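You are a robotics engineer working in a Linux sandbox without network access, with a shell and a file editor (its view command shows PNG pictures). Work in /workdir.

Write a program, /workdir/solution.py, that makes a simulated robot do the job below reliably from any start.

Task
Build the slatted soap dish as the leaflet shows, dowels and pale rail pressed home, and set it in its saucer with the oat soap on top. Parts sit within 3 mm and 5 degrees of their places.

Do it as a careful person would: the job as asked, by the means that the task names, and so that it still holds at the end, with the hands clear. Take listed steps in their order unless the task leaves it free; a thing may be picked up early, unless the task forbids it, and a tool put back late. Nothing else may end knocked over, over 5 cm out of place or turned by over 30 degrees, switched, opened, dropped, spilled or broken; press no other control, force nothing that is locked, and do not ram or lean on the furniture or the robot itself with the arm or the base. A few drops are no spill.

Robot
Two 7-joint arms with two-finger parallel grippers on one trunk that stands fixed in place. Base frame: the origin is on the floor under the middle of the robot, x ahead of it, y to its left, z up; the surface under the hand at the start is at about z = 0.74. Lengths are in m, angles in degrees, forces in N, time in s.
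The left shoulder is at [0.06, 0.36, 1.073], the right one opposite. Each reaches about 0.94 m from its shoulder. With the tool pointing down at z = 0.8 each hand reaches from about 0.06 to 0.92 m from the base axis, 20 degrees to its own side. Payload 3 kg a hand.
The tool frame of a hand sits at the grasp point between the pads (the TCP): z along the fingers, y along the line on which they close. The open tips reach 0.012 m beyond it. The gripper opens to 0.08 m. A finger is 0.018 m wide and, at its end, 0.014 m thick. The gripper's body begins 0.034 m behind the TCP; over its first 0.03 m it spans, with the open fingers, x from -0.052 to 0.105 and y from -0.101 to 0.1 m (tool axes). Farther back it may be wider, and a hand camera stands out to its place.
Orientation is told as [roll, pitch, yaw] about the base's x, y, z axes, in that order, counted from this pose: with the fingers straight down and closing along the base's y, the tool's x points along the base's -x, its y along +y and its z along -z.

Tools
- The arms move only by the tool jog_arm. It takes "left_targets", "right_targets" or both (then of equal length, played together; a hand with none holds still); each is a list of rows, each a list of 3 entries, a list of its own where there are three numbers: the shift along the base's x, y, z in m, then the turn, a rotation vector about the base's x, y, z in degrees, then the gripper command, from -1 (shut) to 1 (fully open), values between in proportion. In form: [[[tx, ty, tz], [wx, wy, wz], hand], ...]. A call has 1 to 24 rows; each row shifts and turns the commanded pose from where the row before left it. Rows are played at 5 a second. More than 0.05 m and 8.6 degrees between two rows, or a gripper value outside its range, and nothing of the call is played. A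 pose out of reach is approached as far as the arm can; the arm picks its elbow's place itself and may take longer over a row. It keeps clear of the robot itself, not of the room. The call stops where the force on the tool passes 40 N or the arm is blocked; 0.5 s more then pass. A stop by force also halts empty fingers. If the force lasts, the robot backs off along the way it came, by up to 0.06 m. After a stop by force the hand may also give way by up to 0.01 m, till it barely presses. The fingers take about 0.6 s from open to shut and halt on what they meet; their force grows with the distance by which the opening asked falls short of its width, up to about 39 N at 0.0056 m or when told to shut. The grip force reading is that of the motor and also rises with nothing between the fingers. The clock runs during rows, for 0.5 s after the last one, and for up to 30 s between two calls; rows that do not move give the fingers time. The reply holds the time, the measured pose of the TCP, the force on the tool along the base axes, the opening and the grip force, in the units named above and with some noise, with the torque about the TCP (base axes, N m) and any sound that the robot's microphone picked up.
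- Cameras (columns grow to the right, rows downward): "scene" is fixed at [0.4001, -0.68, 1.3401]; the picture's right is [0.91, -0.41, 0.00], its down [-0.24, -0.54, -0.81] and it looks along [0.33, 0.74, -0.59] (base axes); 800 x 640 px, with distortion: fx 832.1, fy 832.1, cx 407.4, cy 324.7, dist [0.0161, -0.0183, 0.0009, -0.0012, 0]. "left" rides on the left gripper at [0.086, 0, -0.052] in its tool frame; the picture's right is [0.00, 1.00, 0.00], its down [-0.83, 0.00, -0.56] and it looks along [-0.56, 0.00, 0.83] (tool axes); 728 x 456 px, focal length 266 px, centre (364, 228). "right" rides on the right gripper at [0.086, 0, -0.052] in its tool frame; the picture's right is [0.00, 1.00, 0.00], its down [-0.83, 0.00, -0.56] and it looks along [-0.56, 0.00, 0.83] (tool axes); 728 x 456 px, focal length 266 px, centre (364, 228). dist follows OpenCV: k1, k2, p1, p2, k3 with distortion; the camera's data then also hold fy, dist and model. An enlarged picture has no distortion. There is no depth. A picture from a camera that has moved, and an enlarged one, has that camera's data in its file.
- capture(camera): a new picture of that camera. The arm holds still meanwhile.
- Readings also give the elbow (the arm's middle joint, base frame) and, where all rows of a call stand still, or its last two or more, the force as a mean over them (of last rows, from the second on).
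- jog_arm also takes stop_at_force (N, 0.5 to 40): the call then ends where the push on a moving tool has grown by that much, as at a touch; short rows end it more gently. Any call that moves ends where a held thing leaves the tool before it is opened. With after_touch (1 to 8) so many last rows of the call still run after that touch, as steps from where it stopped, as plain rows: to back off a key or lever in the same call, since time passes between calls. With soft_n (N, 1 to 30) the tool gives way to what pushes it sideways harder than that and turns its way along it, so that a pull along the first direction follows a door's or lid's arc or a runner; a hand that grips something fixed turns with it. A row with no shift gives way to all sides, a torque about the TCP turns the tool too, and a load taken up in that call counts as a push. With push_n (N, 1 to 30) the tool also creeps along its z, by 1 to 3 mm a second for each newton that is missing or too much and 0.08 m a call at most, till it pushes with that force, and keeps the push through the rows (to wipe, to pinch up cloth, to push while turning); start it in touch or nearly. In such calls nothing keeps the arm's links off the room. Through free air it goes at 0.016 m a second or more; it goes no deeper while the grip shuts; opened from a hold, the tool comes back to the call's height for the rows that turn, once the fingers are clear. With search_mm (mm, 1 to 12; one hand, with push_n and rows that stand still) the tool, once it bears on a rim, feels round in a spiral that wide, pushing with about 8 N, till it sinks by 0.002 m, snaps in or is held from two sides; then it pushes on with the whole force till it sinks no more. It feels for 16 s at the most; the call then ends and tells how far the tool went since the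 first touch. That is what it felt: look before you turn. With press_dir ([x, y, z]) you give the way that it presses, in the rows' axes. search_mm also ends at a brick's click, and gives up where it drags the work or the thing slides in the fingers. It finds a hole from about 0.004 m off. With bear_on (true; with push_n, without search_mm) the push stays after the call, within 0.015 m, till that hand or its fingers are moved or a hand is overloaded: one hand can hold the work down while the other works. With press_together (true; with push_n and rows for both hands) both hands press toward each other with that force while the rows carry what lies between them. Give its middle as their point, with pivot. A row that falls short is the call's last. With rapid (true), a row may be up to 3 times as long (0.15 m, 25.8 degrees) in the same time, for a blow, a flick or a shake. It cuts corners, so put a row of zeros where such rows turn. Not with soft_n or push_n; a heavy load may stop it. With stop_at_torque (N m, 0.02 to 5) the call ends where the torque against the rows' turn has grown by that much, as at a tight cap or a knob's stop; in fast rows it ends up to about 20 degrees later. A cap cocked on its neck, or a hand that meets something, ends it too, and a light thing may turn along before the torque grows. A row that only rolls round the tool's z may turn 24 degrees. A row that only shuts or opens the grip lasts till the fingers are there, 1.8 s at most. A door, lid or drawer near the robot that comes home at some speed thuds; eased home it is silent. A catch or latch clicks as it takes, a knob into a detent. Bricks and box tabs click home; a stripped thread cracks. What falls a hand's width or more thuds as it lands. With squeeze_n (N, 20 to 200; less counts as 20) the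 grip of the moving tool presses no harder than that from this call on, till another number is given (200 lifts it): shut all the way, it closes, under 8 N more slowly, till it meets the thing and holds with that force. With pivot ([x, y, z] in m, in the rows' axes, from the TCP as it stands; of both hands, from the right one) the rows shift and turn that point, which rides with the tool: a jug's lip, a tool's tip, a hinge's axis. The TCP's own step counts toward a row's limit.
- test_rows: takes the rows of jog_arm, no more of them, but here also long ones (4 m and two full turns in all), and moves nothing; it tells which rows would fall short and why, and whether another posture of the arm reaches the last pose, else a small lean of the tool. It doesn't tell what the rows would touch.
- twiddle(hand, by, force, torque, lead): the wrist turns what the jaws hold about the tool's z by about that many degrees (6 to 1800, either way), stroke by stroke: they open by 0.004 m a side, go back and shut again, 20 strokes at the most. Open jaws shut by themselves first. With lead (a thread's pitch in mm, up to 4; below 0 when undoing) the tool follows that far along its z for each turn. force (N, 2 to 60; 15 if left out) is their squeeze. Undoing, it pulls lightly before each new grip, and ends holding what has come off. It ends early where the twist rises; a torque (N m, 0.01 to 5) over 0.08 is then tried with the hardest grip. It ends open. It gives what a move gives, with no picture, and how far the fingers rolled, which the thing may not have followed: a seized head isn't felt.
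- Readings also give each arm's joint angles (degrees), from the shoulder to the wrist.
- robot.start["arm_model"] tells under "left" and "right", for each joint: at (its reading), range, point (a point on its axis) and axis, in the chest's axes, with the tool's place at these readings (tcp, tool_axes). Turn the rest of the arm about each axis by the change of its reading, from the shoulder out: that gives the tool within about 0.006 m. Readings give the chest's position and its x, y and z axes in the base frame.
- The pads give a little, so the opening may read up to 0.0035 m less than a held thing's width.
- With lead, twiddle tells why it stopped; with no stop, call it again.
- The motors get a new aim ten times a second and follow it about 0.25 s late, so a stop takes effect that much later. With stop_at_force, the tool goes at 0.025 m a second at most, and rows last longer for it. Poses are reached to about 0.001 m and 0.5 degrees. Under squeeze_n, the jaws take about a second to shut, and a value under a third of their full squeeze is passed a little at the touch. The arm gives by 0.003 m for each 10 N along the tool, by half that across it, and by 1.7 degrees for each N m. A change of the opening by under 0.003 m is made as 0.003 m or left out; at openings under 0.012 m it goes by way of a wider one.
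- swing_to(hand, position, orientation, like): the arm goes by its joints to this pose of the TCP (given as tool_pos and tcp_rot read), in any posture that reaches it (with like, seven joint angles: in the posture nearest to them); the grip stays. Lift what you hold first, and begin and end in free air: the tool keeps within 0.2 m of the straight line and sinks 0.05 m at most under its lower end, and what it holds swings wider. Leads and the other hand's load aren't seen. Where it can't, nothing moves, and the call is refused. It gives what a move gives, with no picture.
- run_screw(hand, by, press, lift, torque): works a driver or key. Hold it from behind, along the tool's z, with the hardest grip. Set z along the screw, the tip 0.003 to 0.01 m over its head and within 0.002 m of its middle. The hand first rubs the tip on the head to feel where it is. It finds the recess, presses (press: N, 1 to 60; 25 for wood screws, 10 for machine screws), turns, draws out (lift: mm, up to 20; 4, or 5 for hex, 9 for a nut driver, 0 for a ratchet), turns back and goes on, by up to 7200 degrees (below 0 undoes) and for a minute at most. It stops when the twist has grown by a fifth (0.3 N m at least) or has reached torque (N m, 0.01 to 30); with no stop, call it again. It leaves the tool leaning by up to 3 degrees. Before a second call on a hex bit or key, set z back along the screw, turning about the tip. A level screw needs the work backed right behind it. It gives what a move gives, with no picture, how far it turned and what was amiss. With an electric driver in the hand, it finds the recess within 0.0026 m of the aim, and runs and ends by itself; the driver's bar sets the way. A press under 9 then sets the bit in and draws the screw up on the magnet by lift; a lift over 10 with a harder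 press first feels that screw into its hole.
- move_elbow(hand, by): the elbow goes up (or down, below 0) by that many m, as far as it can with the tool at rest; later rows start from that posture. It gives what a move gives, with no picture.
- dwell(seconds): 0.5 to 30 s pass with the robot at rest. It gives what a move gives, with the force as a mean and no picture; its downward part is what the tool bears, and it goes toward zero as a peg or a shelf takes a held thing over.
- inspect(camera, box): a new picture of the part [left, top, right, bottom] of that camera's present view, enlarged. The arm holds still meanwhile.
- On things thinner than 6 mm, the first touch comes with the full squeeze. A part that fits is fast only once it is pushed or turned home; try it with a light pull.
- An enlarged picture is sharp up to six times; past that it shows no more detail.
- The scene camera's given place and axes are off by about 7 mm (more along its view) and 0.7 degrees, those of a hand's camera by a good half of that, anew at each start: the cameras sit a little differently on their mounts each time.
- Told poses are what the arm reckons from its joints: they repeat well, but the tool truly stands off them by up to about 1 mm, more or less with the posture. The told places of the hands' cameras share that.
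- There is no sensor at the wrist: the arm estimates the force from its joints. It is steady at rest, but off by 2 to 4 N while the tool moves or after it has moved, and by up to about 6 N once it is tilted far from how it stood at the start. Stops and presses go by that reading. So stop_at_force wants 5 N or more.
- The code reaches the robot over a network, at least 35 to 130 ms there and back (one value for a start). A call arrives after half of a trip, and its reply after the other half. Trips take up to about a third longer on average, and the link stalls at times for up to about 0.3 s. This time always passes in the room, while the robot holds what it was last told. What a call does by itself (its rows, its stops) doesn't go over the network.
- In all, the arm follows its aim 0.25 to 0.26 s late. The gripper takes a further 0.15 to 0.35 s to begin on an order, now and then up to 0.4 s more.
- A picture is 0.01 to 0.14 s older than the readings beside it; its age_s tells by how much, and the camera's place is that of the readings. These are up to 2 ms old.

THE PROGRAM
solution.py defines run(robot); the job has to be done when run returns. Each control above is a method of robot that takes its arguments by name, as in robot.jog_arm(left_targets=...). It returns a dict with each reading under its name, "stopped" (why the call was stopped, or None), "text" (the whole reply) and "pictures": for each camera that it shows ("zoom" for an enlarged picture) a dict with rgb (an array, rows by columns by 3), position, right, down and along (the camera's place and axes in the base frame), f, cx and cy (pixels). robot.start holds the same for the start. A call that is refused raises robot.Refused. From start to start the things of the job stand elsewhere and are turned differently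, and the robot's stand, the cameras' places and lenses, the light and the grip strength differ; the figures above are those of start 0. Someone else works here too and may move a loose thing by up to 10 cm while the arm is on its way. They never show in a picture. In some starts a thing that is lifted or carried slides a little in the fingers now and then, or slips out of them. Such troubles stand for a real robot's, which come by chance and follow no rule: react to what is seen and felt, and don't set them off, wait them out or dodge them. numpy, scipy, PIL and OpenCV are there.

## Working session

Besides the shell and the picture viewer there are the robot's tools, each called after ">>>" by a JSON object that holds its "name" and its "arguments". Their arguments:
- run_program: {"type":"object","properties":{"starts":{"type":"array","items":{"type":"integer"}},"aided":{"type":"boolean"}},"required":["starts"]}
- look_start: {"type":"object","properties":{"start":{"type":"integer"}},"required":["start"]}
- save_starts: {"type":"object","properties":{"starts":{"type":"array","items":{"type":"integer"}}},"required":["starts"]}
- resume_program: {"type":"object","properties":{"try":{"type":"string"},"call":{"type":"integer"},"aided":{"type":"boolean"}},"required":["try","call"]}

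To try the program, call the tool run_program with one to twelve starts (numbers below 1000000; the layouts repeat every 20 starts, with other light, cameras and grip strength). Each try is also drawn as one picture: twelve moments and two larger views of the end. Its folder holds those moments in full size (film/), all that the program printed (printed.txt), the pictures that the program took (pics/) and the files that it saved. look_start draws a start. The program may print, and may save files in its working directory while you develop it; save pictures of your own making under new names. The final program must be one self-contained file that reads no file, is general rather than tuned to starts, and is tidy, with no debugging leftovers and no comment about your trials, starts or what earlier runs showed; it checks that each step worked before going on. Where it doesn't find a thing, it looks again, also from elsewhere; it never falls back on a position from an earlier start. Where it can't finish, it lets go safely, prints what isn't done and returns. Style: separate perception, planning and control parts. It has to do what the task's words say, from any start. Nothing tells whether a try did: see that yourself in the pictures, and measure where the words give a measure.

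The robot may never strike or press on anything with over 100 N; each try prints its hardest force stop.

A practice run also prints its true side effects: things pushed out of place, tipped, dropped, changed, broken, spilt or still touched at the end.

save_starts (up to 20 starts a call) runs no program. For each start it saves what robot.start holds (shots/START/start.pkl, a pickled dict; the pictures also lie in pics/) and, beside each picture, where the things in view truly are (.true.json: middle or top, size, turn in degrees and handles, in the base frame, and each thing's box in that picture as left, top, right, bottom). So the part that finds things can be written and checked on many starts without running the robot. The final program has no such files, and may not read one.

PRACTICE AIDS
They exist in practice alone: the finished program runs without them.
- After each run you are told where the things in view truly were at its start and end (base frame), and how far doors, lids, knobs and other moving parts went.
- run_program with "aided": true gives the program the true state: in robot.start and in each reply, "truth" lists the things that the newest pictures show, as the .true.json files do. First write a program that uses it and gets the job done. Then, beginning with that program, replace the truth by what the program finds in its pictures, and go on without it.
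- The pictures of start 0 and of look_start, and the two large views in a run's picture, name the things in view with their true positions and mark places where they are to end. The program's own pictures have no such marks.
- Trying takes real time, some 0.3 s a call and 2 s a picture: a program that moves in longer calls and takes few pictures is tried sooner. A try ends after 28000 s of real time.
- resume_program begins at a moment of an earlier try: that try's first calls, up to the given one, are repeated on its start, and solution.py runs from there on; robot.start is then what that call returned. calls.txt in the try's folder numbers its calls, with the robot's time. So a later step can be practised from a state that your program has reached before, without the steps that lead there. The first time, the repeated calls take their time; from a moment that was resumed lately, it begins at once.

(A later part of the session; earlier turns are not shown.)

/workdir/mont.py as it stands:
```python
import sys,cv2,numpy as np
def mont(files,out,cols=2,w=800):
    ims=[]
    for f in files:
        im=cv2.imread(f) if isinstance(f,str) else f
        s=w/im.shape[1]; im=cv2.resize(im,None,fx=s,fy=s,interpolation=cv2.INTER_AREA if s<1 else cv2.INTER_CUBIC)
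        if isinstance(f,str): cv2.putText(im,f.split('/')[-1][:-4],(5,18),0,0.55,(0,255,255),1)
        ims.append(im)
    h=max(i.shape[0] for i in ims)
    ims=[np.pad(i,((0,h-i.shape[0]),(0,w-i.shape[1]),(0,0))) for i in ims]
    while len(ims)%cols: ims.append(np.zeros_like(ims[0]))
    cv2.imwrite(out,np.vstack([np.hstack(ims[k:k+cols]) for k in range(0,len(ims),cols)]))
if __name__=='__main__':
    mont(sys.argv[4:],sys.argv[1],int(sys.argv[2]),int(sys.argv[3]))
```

>>> {"name": "run_program", "arguments": {"starts": [120,121,122,123,124,125,126,127,128,129]}}

```text
start 120: the program ran to its end; ended at 519 s after 362 calls; force stops 0; side effects: none; picture: runs/048_start120/film.png
truly, at the start (base frame, m): drip saucer middle [0.709, -0.082, 0.746], turned -97.0 degrees; dark rail middle [0.507, -0.008, 0.747], turned 131.0 degrees; oat soap middle [0.706, -0.255, 0.753], turned 127.0 degrees; slat dowel middle [0.605, 0.112, 0.783], turned 103.0 degrees; slat dowel middle [0.613, 0.073, 0.783], turned 103.0 degrees; slat dowel middle [0.644, 0.121, 0.783], turned 103.0 degrees; slat dowel middle [0.652, 0.082, 0.783], turned 103.0 degrees; slat dowel middle [0.683, 0.13, 0.783], turned 103.0 degrees; slat dowel middle [0.692, 0.091, 0.783], turned 103.0 degrees; pale rail middle [0.571, -0.235, 0.747], turned 12.0 degrees; rose lip balm middle [0.555, -0.482, 0.776], turned -125.0 degrees; honey lip balm middle [0.605, -0.482, 0.776], turned -25.0 degrees; honey lip balm middle [0.655, -0.482, 0.776], turned -100.0 degrees; mint lip balm middle [0.555, -0.528, 0.776], turned -75.0 degrees; mint lip balm middle [0.605, -0.528, 0.776], turned -150.0 degrees; pouring block middle [0.605, -0.505, 0.75], turned -90.0 degrees
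truly, at the end (base frame, m): drip saucer middle [0.71, -0.082, 0.746], turned -97.0 degrees; dark rail middle [0.747, -0.086, 0.757], turned -98.0 degrees; oat soap middle [0.711, -0.081, 0.775], turned 82.0 degrees; slat dowel middle [0.715, -0.052, 0.757], turned -98.0 degrees; slat dowel middle [0.717, -0.032, 0.757], turned -98.0 degrees; slat dowel middle [0.709, -0.09, 0.757], turned -98.0 degrees; slat dowel middle [0.712, -0.071, 0.757], turned -98.0 degrees; slat dowel middle [0.704, -0.129, 0.757], turned -98.0 degrees; slat dowel middle [0.706, -0.11, 0.757], turned -98.0 degrees; pale rail middle [0.674, -0.076, 0.757], turned -98.0 degrees; rose lip balm middle [0.555, -0.482, 0.776], turned -125.0 degrees; mint lip balm middle [0.555, -0.528, 0.776], turned -75.0 degrees; honey lip balm middle [0.605, -0.482, 0.776], turned -25.0 degrees; mint lip balm middle [0.605, -0.528, 0.776], turned -150.0 degrees; pouring block middle [0.605, -0.505, 0.75], turned -90.0 degrees; honey lip balm middle [0.655, -0.482, 0.776], turned -100.0 degrees
The dish is built and lies in its saucer with the soap.

start 121: the program ran to its end; ended at 534 s after 357 calls; force stops 0; side effects: none; picture: runs/048_start121/film.png
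truly, at the start (base frame, m): drip saucer middle [0.68, -0.033, 0.746], turned -170.0 degrees; dark rail middle [0.51, -0.206, 0.747], turned 69.0 degrees; oat soap middle [0.702, -0.198, 0.753], turned 144.0 degrees; slat dowel middle [0.479, 0.007, 0.783], turned 80.0 degrees; slat dowel middle [0.472, -0.032, 0.783], turned 80.0 degrees; slat dowel middle [0.518, 0.0, 0.783], turned 80.0 degrees; slat dowel middle [0.511, -0.039, 0.783], turned 80.0 degrees; slat dowel middle [0.557, -0.007, 0.783], turned 80.0 degrees; slat dowel middle [0.55, -0.046, 0.783], turned 80.0 degrees; pale rail middle [0.63, -0.321, 0.747], turned 140.0 degrees; rose lip balm middle [0.555, -0.432, 0.776], turned -125.0 degrees; honey lip balm middle [0.605, -0.432, 0.776], turned -25.0 degrees; mint lip balm middle [0.555, -0.478, 0.776], turned -75.0 degrees; honey lip balm middle [0.655, -0.432, 0.776], turned -100.0 degrees; mint lip balm middle [0.605, -0.478, 0.776], turned -150.0 degrees; pouring block middle [0.605, -0.455, 0.75], turned -90.0 degrees
truly, at the end (base frame, m): drip saucer middle [0.68, -0.033, 0.746], turned -170.0 degrees; dark rail middle [0.674, 0.002, 0.757], turned 10.0 degrees; oat soap middle [0.681, -0.034, 0.775], turned -170.0 degrees; slat dowel middle [0.633, -0.043, 0.757], turned 10.0 degrees; slat dowel middle [0.69, -0.032, 0.757], turned 10.0 degrees; slat dowel middle [0.652, -0.039, 0.757], turned 11.0 degrees; slat dowel middle [0.709, -0.029, 0.757], turned 10.0 degrees; slat dowel middle [0.671, -0.036, 0.757], turned 11.0 degrees; slat dowel middle [0.729, -0.026, 0.757], turned 10.0 degrees; pale rail middle [0.687, -0.07, 0.757], turned 10.0 degrees; mint lip balm middle [0.555, -0.478, 0.776], turned -75.0 degrees; rose lip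 balm middle [0.555, -0.432, 0.776], turned -125.0 degrees; mint lip balm middle [0.605, -0.478, 0.776], turned -150.0 degrees; honey lip balm middle [0.605, -0.432, 0.776], turned -25.0 degrees; pouring block middle [0.605, -0.455, 0.75], turned -90.0 degrees; rose lip balm middle [0.655, -0.478, 0.776], turned -50.0 degrees
The dish is built and lies in its saucer with the soap.

start 122: the program ran to its end; ended at 548 s after 369 calls; force stops 0; side effects: none; picture: runs/048_start122/film.png
truly, at the start (base frame, m): drip saucer middle [0.638, -0.077, 0.746], turned -85.0 degrees; dark rail middle [0.455, -0.052, 0.747], turned -107.0 degrees; oat soap middle [0.51, -0.198, 0.753], turned -67.0 degrees; slat dowel middle [0.581, 0.155, 0.783], turned 80.0 degrees; slat dowel middle [0.574, 0.115, 0.783], turned 80.0 degrees; slat dowel middle [0.621, 0.148, 0.783], turned 80.0 degrees; slat dowel middle [0.614, 0.108, 0.783], turned 80.0 degrees; slat dowel middle [0.66, 0.14, 0.783], turned 80.0 degrees; slat dowel middle [0.653, 0.101, 0.783], turned 80.0 degrees; pale rail middle [0.614, -0.362, 0.747], turned 10.0 degrees; dowel block middle [0.617, 0.128, 0.752], turned -100.0 degrees; leaflet middle [0.901, -0.126, 0.873], turned -85.0 degrees; honey lip balm middle [0.655, -0.432, 0.776], turned -100.0 degrees; honey lip balm middle [0.605, -0.432, 0.776], turned -25.0 degrees; rose lip balm middle [0.555, -0.432, 0.776], turned -125.0 degrees; rose lip balm middle [0.655, -0.478, 0.776], turned -50.0 degrees
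truly, at the end (base frame, m): drip saucer middle [0.638, -0.077, 0.746], turned -85.0 degrees; dark rail middle [0.675, -0.073, 0.757], turned 95.0 degrees; oat soap middle [0.639, -0.076, 0.775], turned -85.0 degrees; slat dowel middle [0.637, -0.067, 0.757], turned -85.0 degrees; slat dowel middle [0.634, -0.028, 0.757], turned -85.0 degrees; slat dowel middle [0.641, -0.106, 0.757], turned -85.0 degrees; slat dowel middle [0.636, -0.047, 0.757], turned -85.0 degrees; slat dowel middle [0.643, -0.125, 0.757], turned -85.0 degrees; slat dowel middle [0.639, -0.086, 0.757], turned -85.0 degrees; pale rail middle [0.602, -0.08, 0.757], turned -85.0 degrees; mint lip balm middle [0.555, -0.478, 0.776], turned -75.0 degrees; rose lip balm middle [0.555, -0.432, 0.776], turned -125.0 degrees; mint lip balm middle [0.605, -0.478, 0.776], turned -150.0 degrees; honey lip balm middle [0.605, -0.432, 0.776], turned -25.0 degrees; pouring block middle [0.605, -0.455, 0.75], turned -90.0 degrees; rose lip balm middle [0.655, -0.478, 0.776], turned -50.0 degrees
The dish is built and lies in its saucer with the soap.

start 123: the program ran to its end; ended at 525 s after 355 calls; force stops 0; side effects: none; picture: runs/048_start123/film.png
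truly, at the start (base frame, m): drip saucer middle [0.676, -0.01, 0.746], turned -92.0 degrees; dark rail middle [0.541, 0.035, 0.747], turned -131.0 degrees; oat soap middle [0.691, -0.275, 0.753], turned -103.0 degrees; slat dowel middle [0.569, 0.242, 0.783], turned 68.0 degrees; slat dowel middle [0.554, 0.205, 0.783], turned 68.0 degrees; slat dowel middle [0.606, 0.227, 0.783], turned 68.0 degrees; slat dowel middle [0.591, 0.19, 0.783], turned 68.0 degrees; slat dowel middle [0.644, 0.212, 0.783], turned 68.0 degrees; slat dowel middle [0.628, 0.175, 0.783], turned 68.0 degrees; pale rail middle [0.558, -0.216, 0.747], turned -14.0 degrees; dowel block middle [0.599, 0.208, 0.752], turned -112.0 degrees; rose lip balm middle [0.555, -0.382, 0.776], turned -125.0 degrees; honey lip balm middle [0.605, -0.382, 0.776], turned -25.0 degrees; honey lip balm middle [0.655, -0.382, 0.776], turned -100.0 degrees; mint lip balm middle [0.555, -0.428, 0.776], turned -75.0 degrees; mint lip balm middle [0.605, -0.428, 0.776], turned -150.0 degrees
truly, at the end (base frame, m): drip saucer middle [0.676, -0.01, 0.746], turned -92.0 degrees; dark rail middle [0.714, -0.01, 0.757], turned 88.0 degrees; oat soap middle [0.677, -0.009, 0.775], turned -92.0 degrees; slat dowel middle [0.676, -0.058, 0.757], turned -92.0 degrees; slat dowel middle [0.677, 0.001, 0.757], turned -92.0 degrees; slat dowel middle [0.677, -0.019, 0.757], turned -91.0 degrees; slat dowel middle [0.679, 0.04, 0.757], turned -92.0 degrees; slat dowel middle [0.676, -0.038, 0.757], turned -92.0 degrees; slat dowel middle [0.678, 0.02, 0.757], turned -92.0 degrees; pale rail middle [0.64, -0.008, 0.757], turned -92.0 degrees; mint lip balm middle [0.555, -0.428, 0.776], turned -75.0 degrees; rose lip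 balm middle [0.555, -0.382, 0.776], turned -125.0 degrees; mint lip balm middle [0.605, -0.428, 0.776], turned -150.0 degrees; honey lip balm middle [0.605, -0.382, 0.776], turned -25.0 degrees; pouring block middle [0.605, -0.405, 0.75], turned -90.0 degrees; display stand middle [0.625, -0.59, 0.766], turned -90.0 degrees
The dish is built and lies in its saucer with the soap.

start 124: the program ran to its end; ended at 498 s after 335 calls; force stops 0; side effects: none; picture: runs/048_start124/film.png
truly, at the start (base frame, m): drip saucer middle [0.683, -0.033, 0.746], turned -78.0 degrees; dark rail middle [0.494, -0.02, 0.747], turned 2.0 degrees; oat soap middle [0.561, -0.157, 0.753], turned 92.0 degrees; slat dowel middle [0.66, 0.189, 0.783], turned 67.0 degrees; slat dowel middle [0.645, 0.153, 0.783], turned 67.0 degrees; slat dowel middle [0.697, 0.174, 0.783], turned 67.0 degrees; slat dowel middle [0.681, 0.137, 0.783], turned 67.0 degrees; slat dowel middle [0.734, 0.158, 0.783], turned 67.0 degrees; slat dowel middle [0.718, 0.121, 0.783], turned 67.0 degrees; pale rail middle [0.488, -0.304, 0.747], turned 9.0 degrees; dowel block middle [0.689, 0.155, 0.752], turned -113.0 degrees; honey lip balm middle [0.605, -0.432, 0.776], turned -25.0 degrees; honey lip balm middle [0.655, -0.432, 0.776], turned -100.0 degrees; rose lip balm middle [0.555, -0.432, 0.776], turned -125.0 degrees; mint lip balm middle [0.605, -0.478, 0.776], turned -150.0 degrees; rose lip balm middle [0.655, -0.478, 0.776], turned -50.0 degrees
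truly, at the end (base frame, m): drip saucer middle [0.683, -0.033, 0.746], turned -78.0 degrees; dark rail middle [0.719, -0.025, 0.758], turned 101.0 degrees; oat soap middle [0.683, -0.032, 0.775], turned 102.0 degrees; slat dowel middle [0.685, -0.042, 0.758], turned 101.0 degrees; slat dowel middle [0.674, 0.016, 0.757], turned 101.0 degrees; slat dowel middle [0.689, -0.061, 0.758], turned 101.0 degrees; slat dowel middle [0.678, -0.003, 0.757], turned 101.0 degrees; slat dowel middle [0.693, -0.08, 0.758], turned 101.0 degrees; slat dowel middle [0.682, -0.022, 0.757], turned 101.0 degrees; pale rail middle [0.648, -0.039, 0.758], turned 101.0 degrees; mint lip balm middle [0.555, -0.478, 0.776], turned -75.0 degrees; rose lip balm middle [0.555, -0.432, 0.776], turned -125.0 degrees; mint lip balm middle [0.605, -0.478, 0.776], turned -150.0 degrees; honey lip balm middle [0.605, -0.432, 0.776], turned -25.0 degrees; pouring block middle [0.605, -0.455, 0.75], turned -90.0 degrees; rose lip balm middle [0.655, -0.478, 0.776], turned -50.0 degrees
The dish is built and lies in its saucer with the soap.

start 125: the program ran to its end; ended at 498 s after 322 calls; force stops 0; side effects: none; picture: runs/048_start125/film.png
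truly, at the start (base frame, m): drip saucer middle [0.587, -0.054, 0.746], turned 39.0 degrees; dark rail middle [0.411, 0.005, 0.747], turned -22.0 degrees; oat soap middle [0.601, -0.26, 0.753], turned -122.0 degrees; slat dowel middle [0.397, 0.122, 0.783], turned 91.0 degrees; slat dowel middle [0.398, 0.082, 0.783], turned 91.0 degrees; slat dowel middle [0.437, 0.123, 0.783], turned 91.0 degrees; slat dowel middle [0.438, 0.083, 0.783], turned 91.0 degrees; slat dowel middle [0.477, 0.123, 0.783], turned 91.0 degrees; slat dowel middle [0.478, 0.083, 0.783], turned 91.0 degrees; pale rail middle [0.408, -0.17, 0.747], turned 40.0 degrees; dowel block middle [0.437, 0.103, 0.752], turned -89.0 degrees; rose lip balm middle [0.505, -0.382, 0.776], turned -125.0 degrees; honey lip balm middle [0.555, -0.382, 0.776], turned -25.0 degrees; mint lip balm middle [0.505, -0.428, 0.776], turned -75.0 degrees; honey lip balm middle [0.605, -0.382, 0.776], turned -100.0 degrees; leaflet middle [0.843, 0.045, 0.873], turned -86.0 degrees
truly, at the end (base frame, m): drip saucer middle [0.587, -0.054, 0.746], turned 39.0 degrees; dark rail middle [0.611, -0.083, 0.757], turned 39.0 degrees; oat soap middle [0.588, -0.054, 0.775], turned -142.0 degrees; slat dowel middle [0.595, -0.048, 0.757], turned -140.0 degrees; slat dowel middle [0.55, -0.085, 0.757], turned -141.0 degrees; slat dowel middle [0.61, -0.036, 0.757], turned -139.0 degrees; slat dowel middle [0.565, -0.073, 0.757], turned -141.0 degrees; slat dowel middle [0.626, -0.024, 0.757], turned -140.0 degrees; slat dowel middle [0.58, -0.061, 0.757], turned -141.0 degrees; pale rail middle [0.565, -0.026, 0.757], turned -141.0 degrees; mint lip balm middle [0.505, -0.428, 0.776], turned -75.0 degrees; rose lip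 balm middle [0.505, -0.382, 0.776], turned -125.0 degrees; mint lip balm middle [0.555, -0.428, 0.776], turned -150.0 degrees; honey lip balm middle [0.555, -0.382, 0.776], turned -25.0 degrees; pouring block middle [0.555, -0.405, 0.75], turned -90.0 degrees; rose lip balm middle [0.605, -0.428, 0.776], turned -50.0 degrees
The dish is built and lies in its saucer with the soap.

start 126: the program ran to its end; ended at 462 s after 205 calls; force stops 0; side effects: none; picture: runs/048_start126/film.png
truly, at the start (base frame, m): drip saucer middle [0.447, -0.187, 0.746], turned -100.0 degrees; dark rail middle [0.434, 0.216, 0.747], turned 58.0 degrees; oat soap middle [0.654, -0.067, 0.753], turned -66.0 degrees; slat dowel middle [0.585, 0.198, 0.783], turned 72.0 degrees; slat dowel middle [0.573, 0.159, 0.783], turned 72.0 degrees; slat dowel middle [0.623, 0.186, 0.783], turned 72.0 degrees; slat dowel middle [0.611, 0.147, 0.783], turned 72.0 degrees; slat dowel middle [0.661, 0.173, 0.783], turned 72.0 degrees; slat dowel middle [0.649, 0.135, 0.783], turned 72.0 degrees; pale rail middle [0.496, 0.052, 0.747], turned -148.0 degrees; rose lip balm middle [0.505, -0.332, 0.776], turned -125.0 degrees; honey lip balm middle [0.555, -0.332, 0.776], turned -25.0 degrees; dowel block middle [0.617, 0.166, 0.752], turned -108.0 degrees; honey lip balm middle [0.605, -0.332, 0.776], turned -100.0 degrees; mint lip balm middle [0.505, -0.378, 0.776], turned -75.0 degrees; mint lip balm middle [0.555, -0.378, 0.776], turned -150.0 degrees
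truly, at the end (base frame, m): drip saucer middle [0.447, -0.187, 0.746], turned -100.0 degrees; dark rail middle [0.434, 0.216, 0.747], turned 59.0 degrees; oat soap middle [0.654, -0.067, 0.753], turned -66.0 degrees; slat dowel middle [0.583, 0.199, 0.783], turned 61.0 degrees; slat dowel middle [0.41, 0.174, 0.784], turned 10.0 degrees; slat dowel middle [0.624, 0.186, 0.783], turned 72.0 degrees; slat dowel middle [0.611, 0.148, 0.783], turned 72.0 degrees; slat dowel middle [0.662, 0.173, 0.783], turned 72.0 degrees; slat dowel middle [0.649, 0.135, 0.783], turned 72.0 degrees; pale rail middle [0.496, 0.052, 0.747], turned -148.0 degrees; mint lip balm middle [0.505, -0.378, 0.776], turned -75.0 degrees; rose lip balm middle [0.505, -0.332, 0.776], turned -125.0 degrees; mint lip balm middle [0.555, -0.378, 0.776], turned -150.0 degrees; display stand middle [0.575, -0.54, 0.766], turned -90.0 degrees; honey lip balm middle [0.555, -0.332, 0.776], turned -25.0 degrees; rose lip balm middle [0.605, -0.378, 0.776], turned -50.0 degrees
fit dowel 2: the dowel slipped out of the left hand
fit dowel 2: the dowel is not where it was
fit dowel 2: the dowel is not where it was
fit dowel 2: the dowel is not where it was
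fit dowel 2: the dowel is not where it was
fit dowel 2: the dowel is not where it was
fit dowel 2: the dowel is not where it was
fit dowel 2: the dowel is not where it was
fit dowel 2: the dowel is not where it was
fit dowel 2: the dowel is not where it was
Not done: pressing the dowels into the dark rail, pressing the pale rail onto the dowels, setting the dish in its saucer, laying the soap on the dish.

start 127: the program ran to its end; ended at 504 s after 338 calls; force stops 0; side effects: none; picture: runs/048_start127/film.png
truly, at the start (base frame, m): drip saucer middle [0.623, 0.001, 0.746], turned 105.0 degrees; dark rail middle [0.488, -0.166, 0.747], turned -34.0 degrees; oat soap middle [0.706, -0.213, 0.753], turned -71.0 degrees; slat dowel middle [0.607, 0.192, 0.783], turned 103.0 degrees; slat dowel middle [0.617, 0.153, 0.783], turned 103.0 degrees; slat dowel middle [0.646, 0.201, 0.783], turned 103.0 degrees; slat dowel middle [0.656, 0.162, 0.783], turned 103.0 degrees; slat dowel middle [0.685, 0.21, 0.783], turned 103.0 degrees; slat dowel middle [0.694, 0.172, 0.783], turned 103.0 degrees; pale rail middle [0.623, -0.275, 0.747], turned 96.0 degrees; honey lip balm middle [0.655, -0.382, 0.776], turned -100.0 degrees; honey lip balm middle [0.605, -0.382, 0.776], turned -25.0 degrees; rose lip balm middle [0.555, -0.382, 0.776], turned -125.0 degrees; dowel block middle [0.651, 0.182, 0.752], turned -77.0 degrees; rose lip balm middle [0.655, -0.428, 0.776], turned -50.0 degrees; mint lip balm middle [0.605, -0.428, 0.776], turned -150.0 degrees
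truly, at the end (base frame, m): drip saucer middle [0.623, 0.001, 0.746], turned 105.0 degrees; dark rail middle [0.657, 0.01, 0.757], turned 105.0 degrees; oat soap middle [0.622, 0.001, 0.775], turned -74.0 degrees; slat dowel middle [0.619, 0.01, 0.757], turned -74.0 degrees; slat dowel middle [0.609, 0.048, 0.757], turned -75.0 degrees; slat dowel middle [0.629, -0.028, 0.757], turned -74.0 degrees; slat dowel middle [0.614, 0.029, 0.757], turned -75.0 degrees; slat dowel middle [0.634, -0.047, 0.757], turned -75.0 degrees; slat dowel middle [0.624, -0.009, 0.757], turned -75.0 degrees; pale rail middle [0.586, -0.009, 0.757], turned 105.0 degrees; mint lip balm middle [0.555, -0.428, 0.776], turned -75.0 degrees; rose lip balm middle [0.555, -0.382, 0.776], turned -125.0 degrees; mint lip balm middle [0.605, -0.428, 0.776], turned -150.0 degrees; honey lip balm middle [0.605, -0.382, 0.776], turned -25.0 degrees; pouring block middle [0.605, -0.405, 0.75], turned -90.0 degrees; display stand middle [0.625, -0.59, 0.766], turned -90.0 degrees
The dish is built and lies in its saucer with the soap.

start 128: the program ran to its end; ended at 554 s after 350 calls; force stops 0; side effects: none; picture: runs/048_start128/film.png
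truly, at the start (base frame, m): drip saucer middle [0.572, 0.009, 0.746], turned -81.0 degrees; dark rail middle [0.428, -0.285, 0.747], turned 126.0 degrees; oat soap middle [0.627, -0.218, 0.753], turned -68.0 degrees; slat dowel middle [0.5, 0.24, 0.783], turned 92.0 degrees; slat dowel middle [0.502, 0.2, 0.783], turned 92.0 degrees; slat dowel middle [0.54, 0.241, 0.783], turned 92.0 degrees; slat dowel middle [0.542, 0.201, 0.783], turned 92.0 degrees; slat dowel middle [0.58, 0.243, 0.783], turned 92.0 degrees; slat dowel middle [0.582, 0.203, 0.783], turned 92.0 degrees; pale rail middle [0.457, 0.077, 0.747], turned -83.0 degrees; dowel block middle [0.541, 0.221, 0.752], turned -88.0 degrees; honey lip balm middle [0.555, -0.382, 0.776], turned -100.0 degrees; honey lip balm middle [0.505, -0.382, 0.776], turned -25.0 degrees; rose lip balm middle [0.455, -0.382, 0.776], turned -125.0 degrees; leaflet middle [0.802, -0.034, 0.873], turned -89.0 degrees; rose lip balm middle [0.555, -0.428, 0.776], turned -50.0 degrees
truly, at the end (base frame, m): drip saucer middle [0.572, 0.009, 0.746], turned -81.0 degrees; dark rail middle [0.608, 0.015, 0.758], turned -81.0 degrees; oat soap middle [0.572, 0.009, 0.775], turned -81.0 degrees; slat dowel middle [0.573, -0.001, 0.757], turned -81.0 degrees; slat dowel middle [0.564, 0.057, 0.757], turned -81.0 degrees; slat dowel middle [0.577, -0.02, 0.757], turned -80.0 degrees; slat dowel middle [0.567, 0.038, 0.757], turned -81.0 degrees; slat dowel middle [0.58, -0.039, 0.757], turned -81.0 degrees; slat dowel middle [0.57, 0.018, 0.757], turned -81.0 degrees; pale rail middle [0.536, 0.003, 0.758], turned 99.0 degrees; mint lip balm middle [0.455, -0.428, 0.776], turned -75.0 degrees; rose lip balm middle [0.455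, -0.382, 0.776], turned -125.0 degrees; mint lip balm middle [0.505, -0.428, 0.776], turned -150.0 degrees; honey lip balm middle [0.505, -0.382, 0.776], turned -25.0 degrees; rose lip balm middle [0.555, -0.428, 0.776], turned -50.0 degrees; display stand middle [0.525, -0.59, 0.766], turned -90.0 degrees
The dish is built and lies in its saucer with the soap.

start 129: the program ran to its end; ended at 472 s after 324 calls; force stops 0; side effects: none; picture: runs/048_start129/film.png
truly, at the start (base frame, m): drip saucer middle [0.567, -0.049, 0.746], turned -97.0 degrees; dark rail middle [0.401, 0.155, 0.747], turned 98.0 degrees; oat soap middle [0.356, -0.097, 0.753], turned 116.0 degrees; slat dowel middle [0.489, 0.249, 0.783], turned 86.0 degrees; slat dowel middle [0.486, 0.209, 0.783], turned 86.0 degrees; slat dowel middle [0.529, 0.246, 0.783], turned 86.0 degrees; slat dowel middle [0.526, 0.206, 0.783], turned 86.0 degrees; slat dowel middle [0.569, 0.244, 0.783], turned 86.0 degrees; slat dowel middle [0.566, 0.204, 0.783], turned 86.0 degrees; pale rail middle [0.527, -0.223, 0.747], turned 108.0 degrees; leaflet middle [0.792, -0.032, 0.873], turned -101.0 degrees; honey lip balm middle [0.555, -0.382, 0.776], turned -100.0 degrees; dowel block middle [0.528, 0.226, 0.752], turned -94.0 degrees; honey lip balm middle [0.505, -0.382, 0.776], turned -25.0 degrees; rose lip balm middle [0.555, -0.428, 0.776], turned -50.0 degrees; rose lip balm middle [0.455, -0.382, 0.776], turned -125.0 degrees
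truly, at the end (base frame, m): drip saucer middle [0.567, -0.049, 0.746], turned -97.0 degrees; dark rail middle [0.604, -0.054, 0.757], turned -97.0 degrees; oat soap middle [0.567, -0.049, 0.775], turned 83.0 degrees; slat dowel middle [0.571, -0.02, 0.757], turned -97.0 degrees; slat dowel middle [0.574, -0.001, 0.757], turned -97.0 degrees; slat dowel middle [0.566, -0.059, 0.757], turned -97.0 degrees; slat dowel middle [0.569, -0.04, 0.757], turned -97.0 degrees; slat dowel middle [0.561, -0.098, 0.757], turned -97.0 degrees; slat dowel middle [0.564, -0.078, 0.757], turned -97.0 degrees; pale rail middle [0.531, -0.045, 0.757], turned -97.0 degrees; mint lip balm middle [0.455, -0.428, 0.776], turned -75.0 degrees; rose lip balm middle [0.455, -0.382, 0.776], turned -125.0 degrees; mint lip balm middle [0.505, -0.428, 0.776], turned -150.0 degrees; honey lip balm middle [0.505, -0.382, 0.776], turned -25.0 degrees; rose lip balm middle [0.555, -0.428, 0.776], turned -50.0 degrees; display stand middle [0.525, -0.59, 0.766], turned -90.0 degrees
The dish is built and lies in its saucer with the soap.
```

```bash
cd /workdir; ls runs/048_start126; ls runs/048_start126/pics | tr '\n' ' '; sed -n 55,125p runs/048_start126/calls.txt | cut -c1-200
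```

```text
calls.txt
film
film.png
pics
printed.txt
solution.py
000_left.json 000_left.png 000_right.json 000_right.png 000_scene.json 000_scene.png 006_left.json 006_left.png 010_left.json 010_left.png 012_left.json 012_left.png 015_left.json 015_left.png 021_right.json 021_right.png 023_right.json 023_right.png 026_right.json 026_right.png 028_right.json 028_right.png 031_right.json 031_right.png 033_right.json 033_right.png 036_right.json 036_right.png 043_left.json 043_left.png 046_left.json 046_left.png 048_left.json 048_left.png 052_left.json 052_left.png 061_zoom.json 061_zoom.png 063_zoom.json 063_zoom.png 085_left.json 085_left.png 098_right.json 098_right.png 101_right.json 101_right.png 104_right.json 104_right.png 107_right.json 107_right.png 114_left.json 114_left.png 116_left.json 116_left.png 118_left.json 118_left.png 121_left.json 121_left.png 124_left.json 124_left.png 127_left.json 127_left.png 131_right.json 131_right.png 135_right.json 135_right.png 137_right.json 137_right.png 139_right.json 139_right.png 145_left.json 145_left.png 147_left.json 147_left.png 150_left.json 150_left.png 152_left.json 152_left.png 154_left.json 154_left.png 157_left.json 157_left.png 161_right.json 161_right.png 164_right.json 164_right.png 167_right.json 167_right.png 169_right.json 169_right.png 175_left.json 175_left.png 177_left.json 177_left.png 179_left.json 179_left.png 182_left.json 182_left.png 184_left.json 184_left.png 186_left.json 186_left.png 190_right.json 190_right.png 192_right.json 192_right.png 194_right.json 194_right.png 196_right.json 196_right.png 202_left.json 202_left.png 204_left.json 204_left.png 206_left.json 206_left.png 208_left.json 208_left.png 211_left.json 211_left.png 213_left.json 213_left.png 217_right.json 217_right.png 221_right.json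 221_right.png 223_right.json 223_right.png 225_right.json 225_right.png 231_left.json 231_left.png 233_left.json 233_left.png 235_left.json 235_left.png 237_left.json 237_left.png 239_left.json 239_left.png 55 117.7 s jog_arm
56 118.7 s jog_arm
57 119.7 s jog_arm
58 120.6 s jog_arm
59 121.6 s jog_arm
60 122.5 s jog_arm
61 123.5 s jog_arm
62 124.4 s jog_arm
63 125.4 s jog_arm
64 126.5 s jog_arm
65 127.7 s jog_arm
66 129.3 s jog_arm
67 133.4 s jog_arm
68 133.5 s capture
69 134.5 s jog_arm
70 137.1 s jog_arm
71 138.3 s jog_arm
72 139.9 s jog_arm
73 141.1 s jog_arm
74 142.3 s jog_arm
75 145.7 s jog_arm
76 147.4 s move_elbow
77 150.6 s jog_arm
78 150.6 s capture
79 151.7 s move_elbow
80 154.5 s jog_arm
81 154.6 s capture
82 159.0 s jog_arm
83 159.0 s capture
84 159.9 s move_elbow
85 163.7 s jog_arm
86 163.7 s capture
87 170.1 s jog_arm
88 175.5 s jog_arm
89 176.8 s jog_arm
90 180.2 s jog_arm
91 180.3 s capture
92 184.7 s jog_arm
93 184.8 s capture
94 187.3 s jog_arm
95 187.4 s capture
96 192.0 s jog_arm
97 192.0 s capture
98 192.9 s move_elbow
99 196.7 s jog_arm
100 196.7 s capture
101 206.7 s jog_arm
102 206.8 s capture
103 208.1 s move_elbow
104 211.5 s jog_arm
105 215.1 s jog_arm
106 215.1 s capture
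107 216.0 s move_elbow
108 218.6 s jog_arm
109 218.6 s capture
110 223.2 s jog_arm
111 223.3 s capture
112 227.1 s jog_arm
113 227.1 s capture
114 237.8 s jog_arm
115 240.2 s jog_arm
116 241.3 s move_elbow
117 244.6 s jog_arm
118 244.7 s capture
119 249.3 s jog_arm
120 249.4 s capture
121 252.0 s jog_arm
122 252.1 s capture
123 256.9 s jog_arm
124 256.9 s capture
125 260.7 s jog_arm
```

View /workdir/runs/048_start126/film.png

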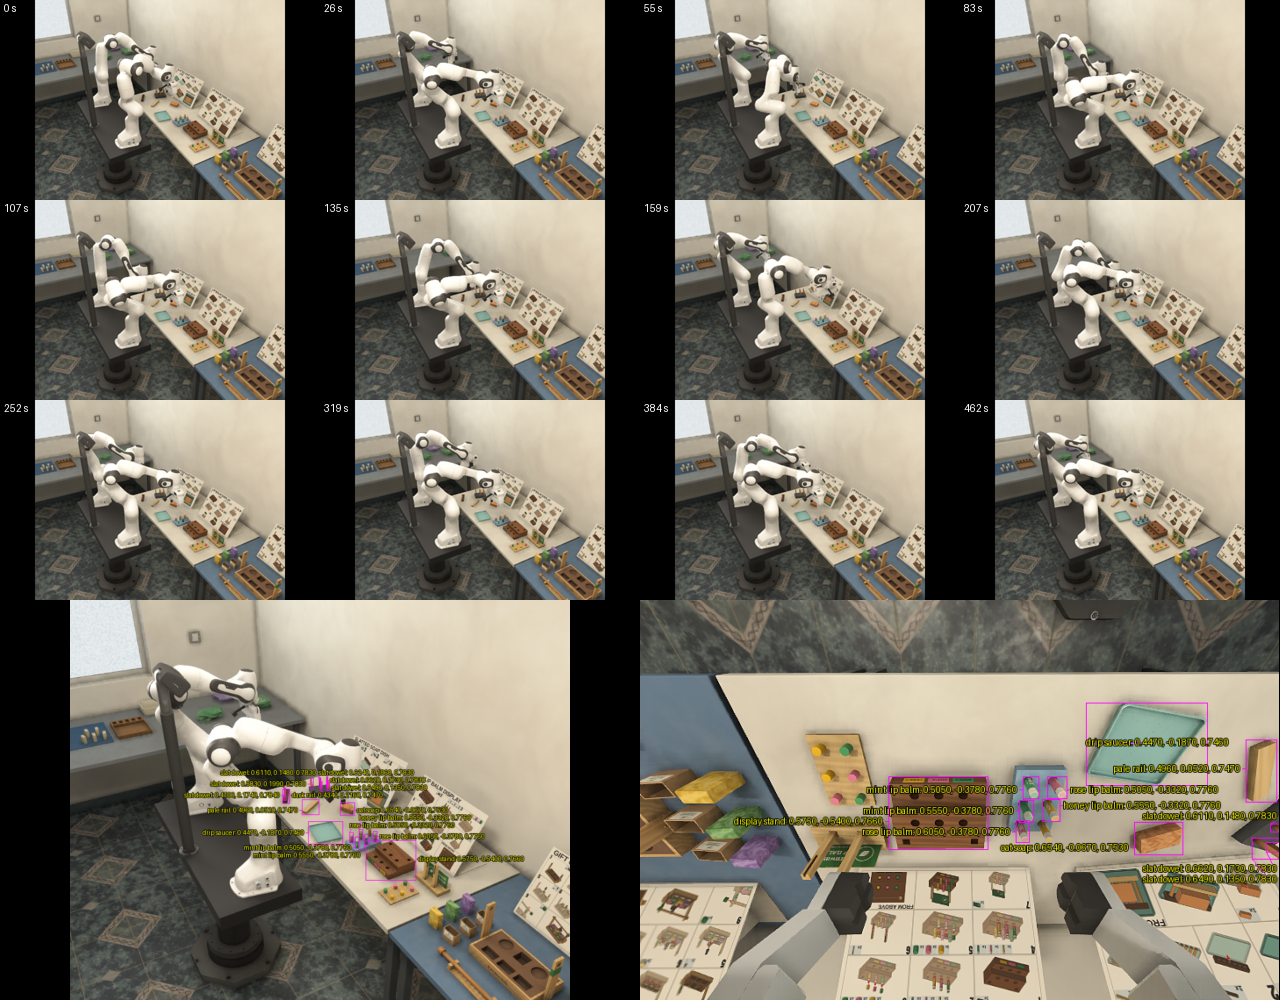

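```bash
cd /workdir && python3 -c "
import cv2
from mont import mont
mont([cv2.imread(f'runs/048_start126/pics/{n}_left.png') for n in ('085','114','127','145','157','121')],'v/a.png',2,728)"; cat dev.py; cat runs/048_start126/pics/114_left.json
```

```text
import glob,pickle,numpy as np,cv2,os
_ns={}
def load(*names):
    src=''.join(open(f).read() for f in sorted(glob.glob('/workdir/src/*.py')) if not names or os.path.basename(f)[0] in names)
    import types,sys
    m=types.ModuleType('sol'); sys.modules['sol']=m
    open('/tmp/sol_dev.py','w').write(src)
    exec(compile(src,'/tmp/sol_dev.py','exec'),m.__dict__)
    return m
def tool_of(S,st,h):
    T=S.shift(*st[h+'_tool_pos']); T[:3,:3]=S.Rotation.from_euler('xyz',st[h+'_tcp_rot'],degrees=True).as_matrix(); return T@S.FINGERS_DOWN
def draw(S,view,pieces,k=2,crop=True,others=[],reach=3):
    im=cv2.resize(np.clip(view.rgb*150/view.white,0,255).astype(np.uint8)[:,:,::-1],None,fx=k,fy=k,interpolation=cv2.INTER_CUBIC)
    allp=[]
    for i,(s,p) in enumerate(pieces):
        pts,n=S.outline(view,s,p)
        if not len(pts): continue
        W=S.apply(p,pts); px=view.project(W); allp.append(px)
        if s.colour is None:
            for q in px: cv2.circle(im,tuple(int(v) for v in (q+.5)*k),1,(255,0,255),-1)
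            continue
        free=S.in_sight(view,W,s.colour,pieces[:i]+pieces[i+1:]+others)
        off,clear=S.find_edges(view,px,n,reach,s.colour)
        for q,f,o,c,nn in zip(px,free,off,clear,n):
            if not f: continue
            cv2.circle(im,tuple(int(v) for v in (q+.5)*k),1,(0,255,0) if c else (0,0,255),-1)
            if c and abs(o)>0.8: cv2.circle(im,tuple(int(v) for v in (q+o*nn+.5)*k),1,(255,255,0),-1)
    if crop and allp:
        a=np.vstack(allp); l,t=np.maximum((a.min(0)-15)*k,0).astype(int); r,b=((a.max(0)+15)*k).astype(int); im=im[t:b,l:r]
    return im
np.set_printoptions(precision=4,suppress=True,linewidth=160)
{"position": [0.5407, 0.2745, 0.9093], "right": [0.8636, 0.5042, 0.001], "down": [0.4164, -0.7144, 0.5625], "along": [0.2843, -0.4852, -0.8268], "f": 265.8, "cx": 364.0, "cy": 228.0, "age_s": 0.082}
```

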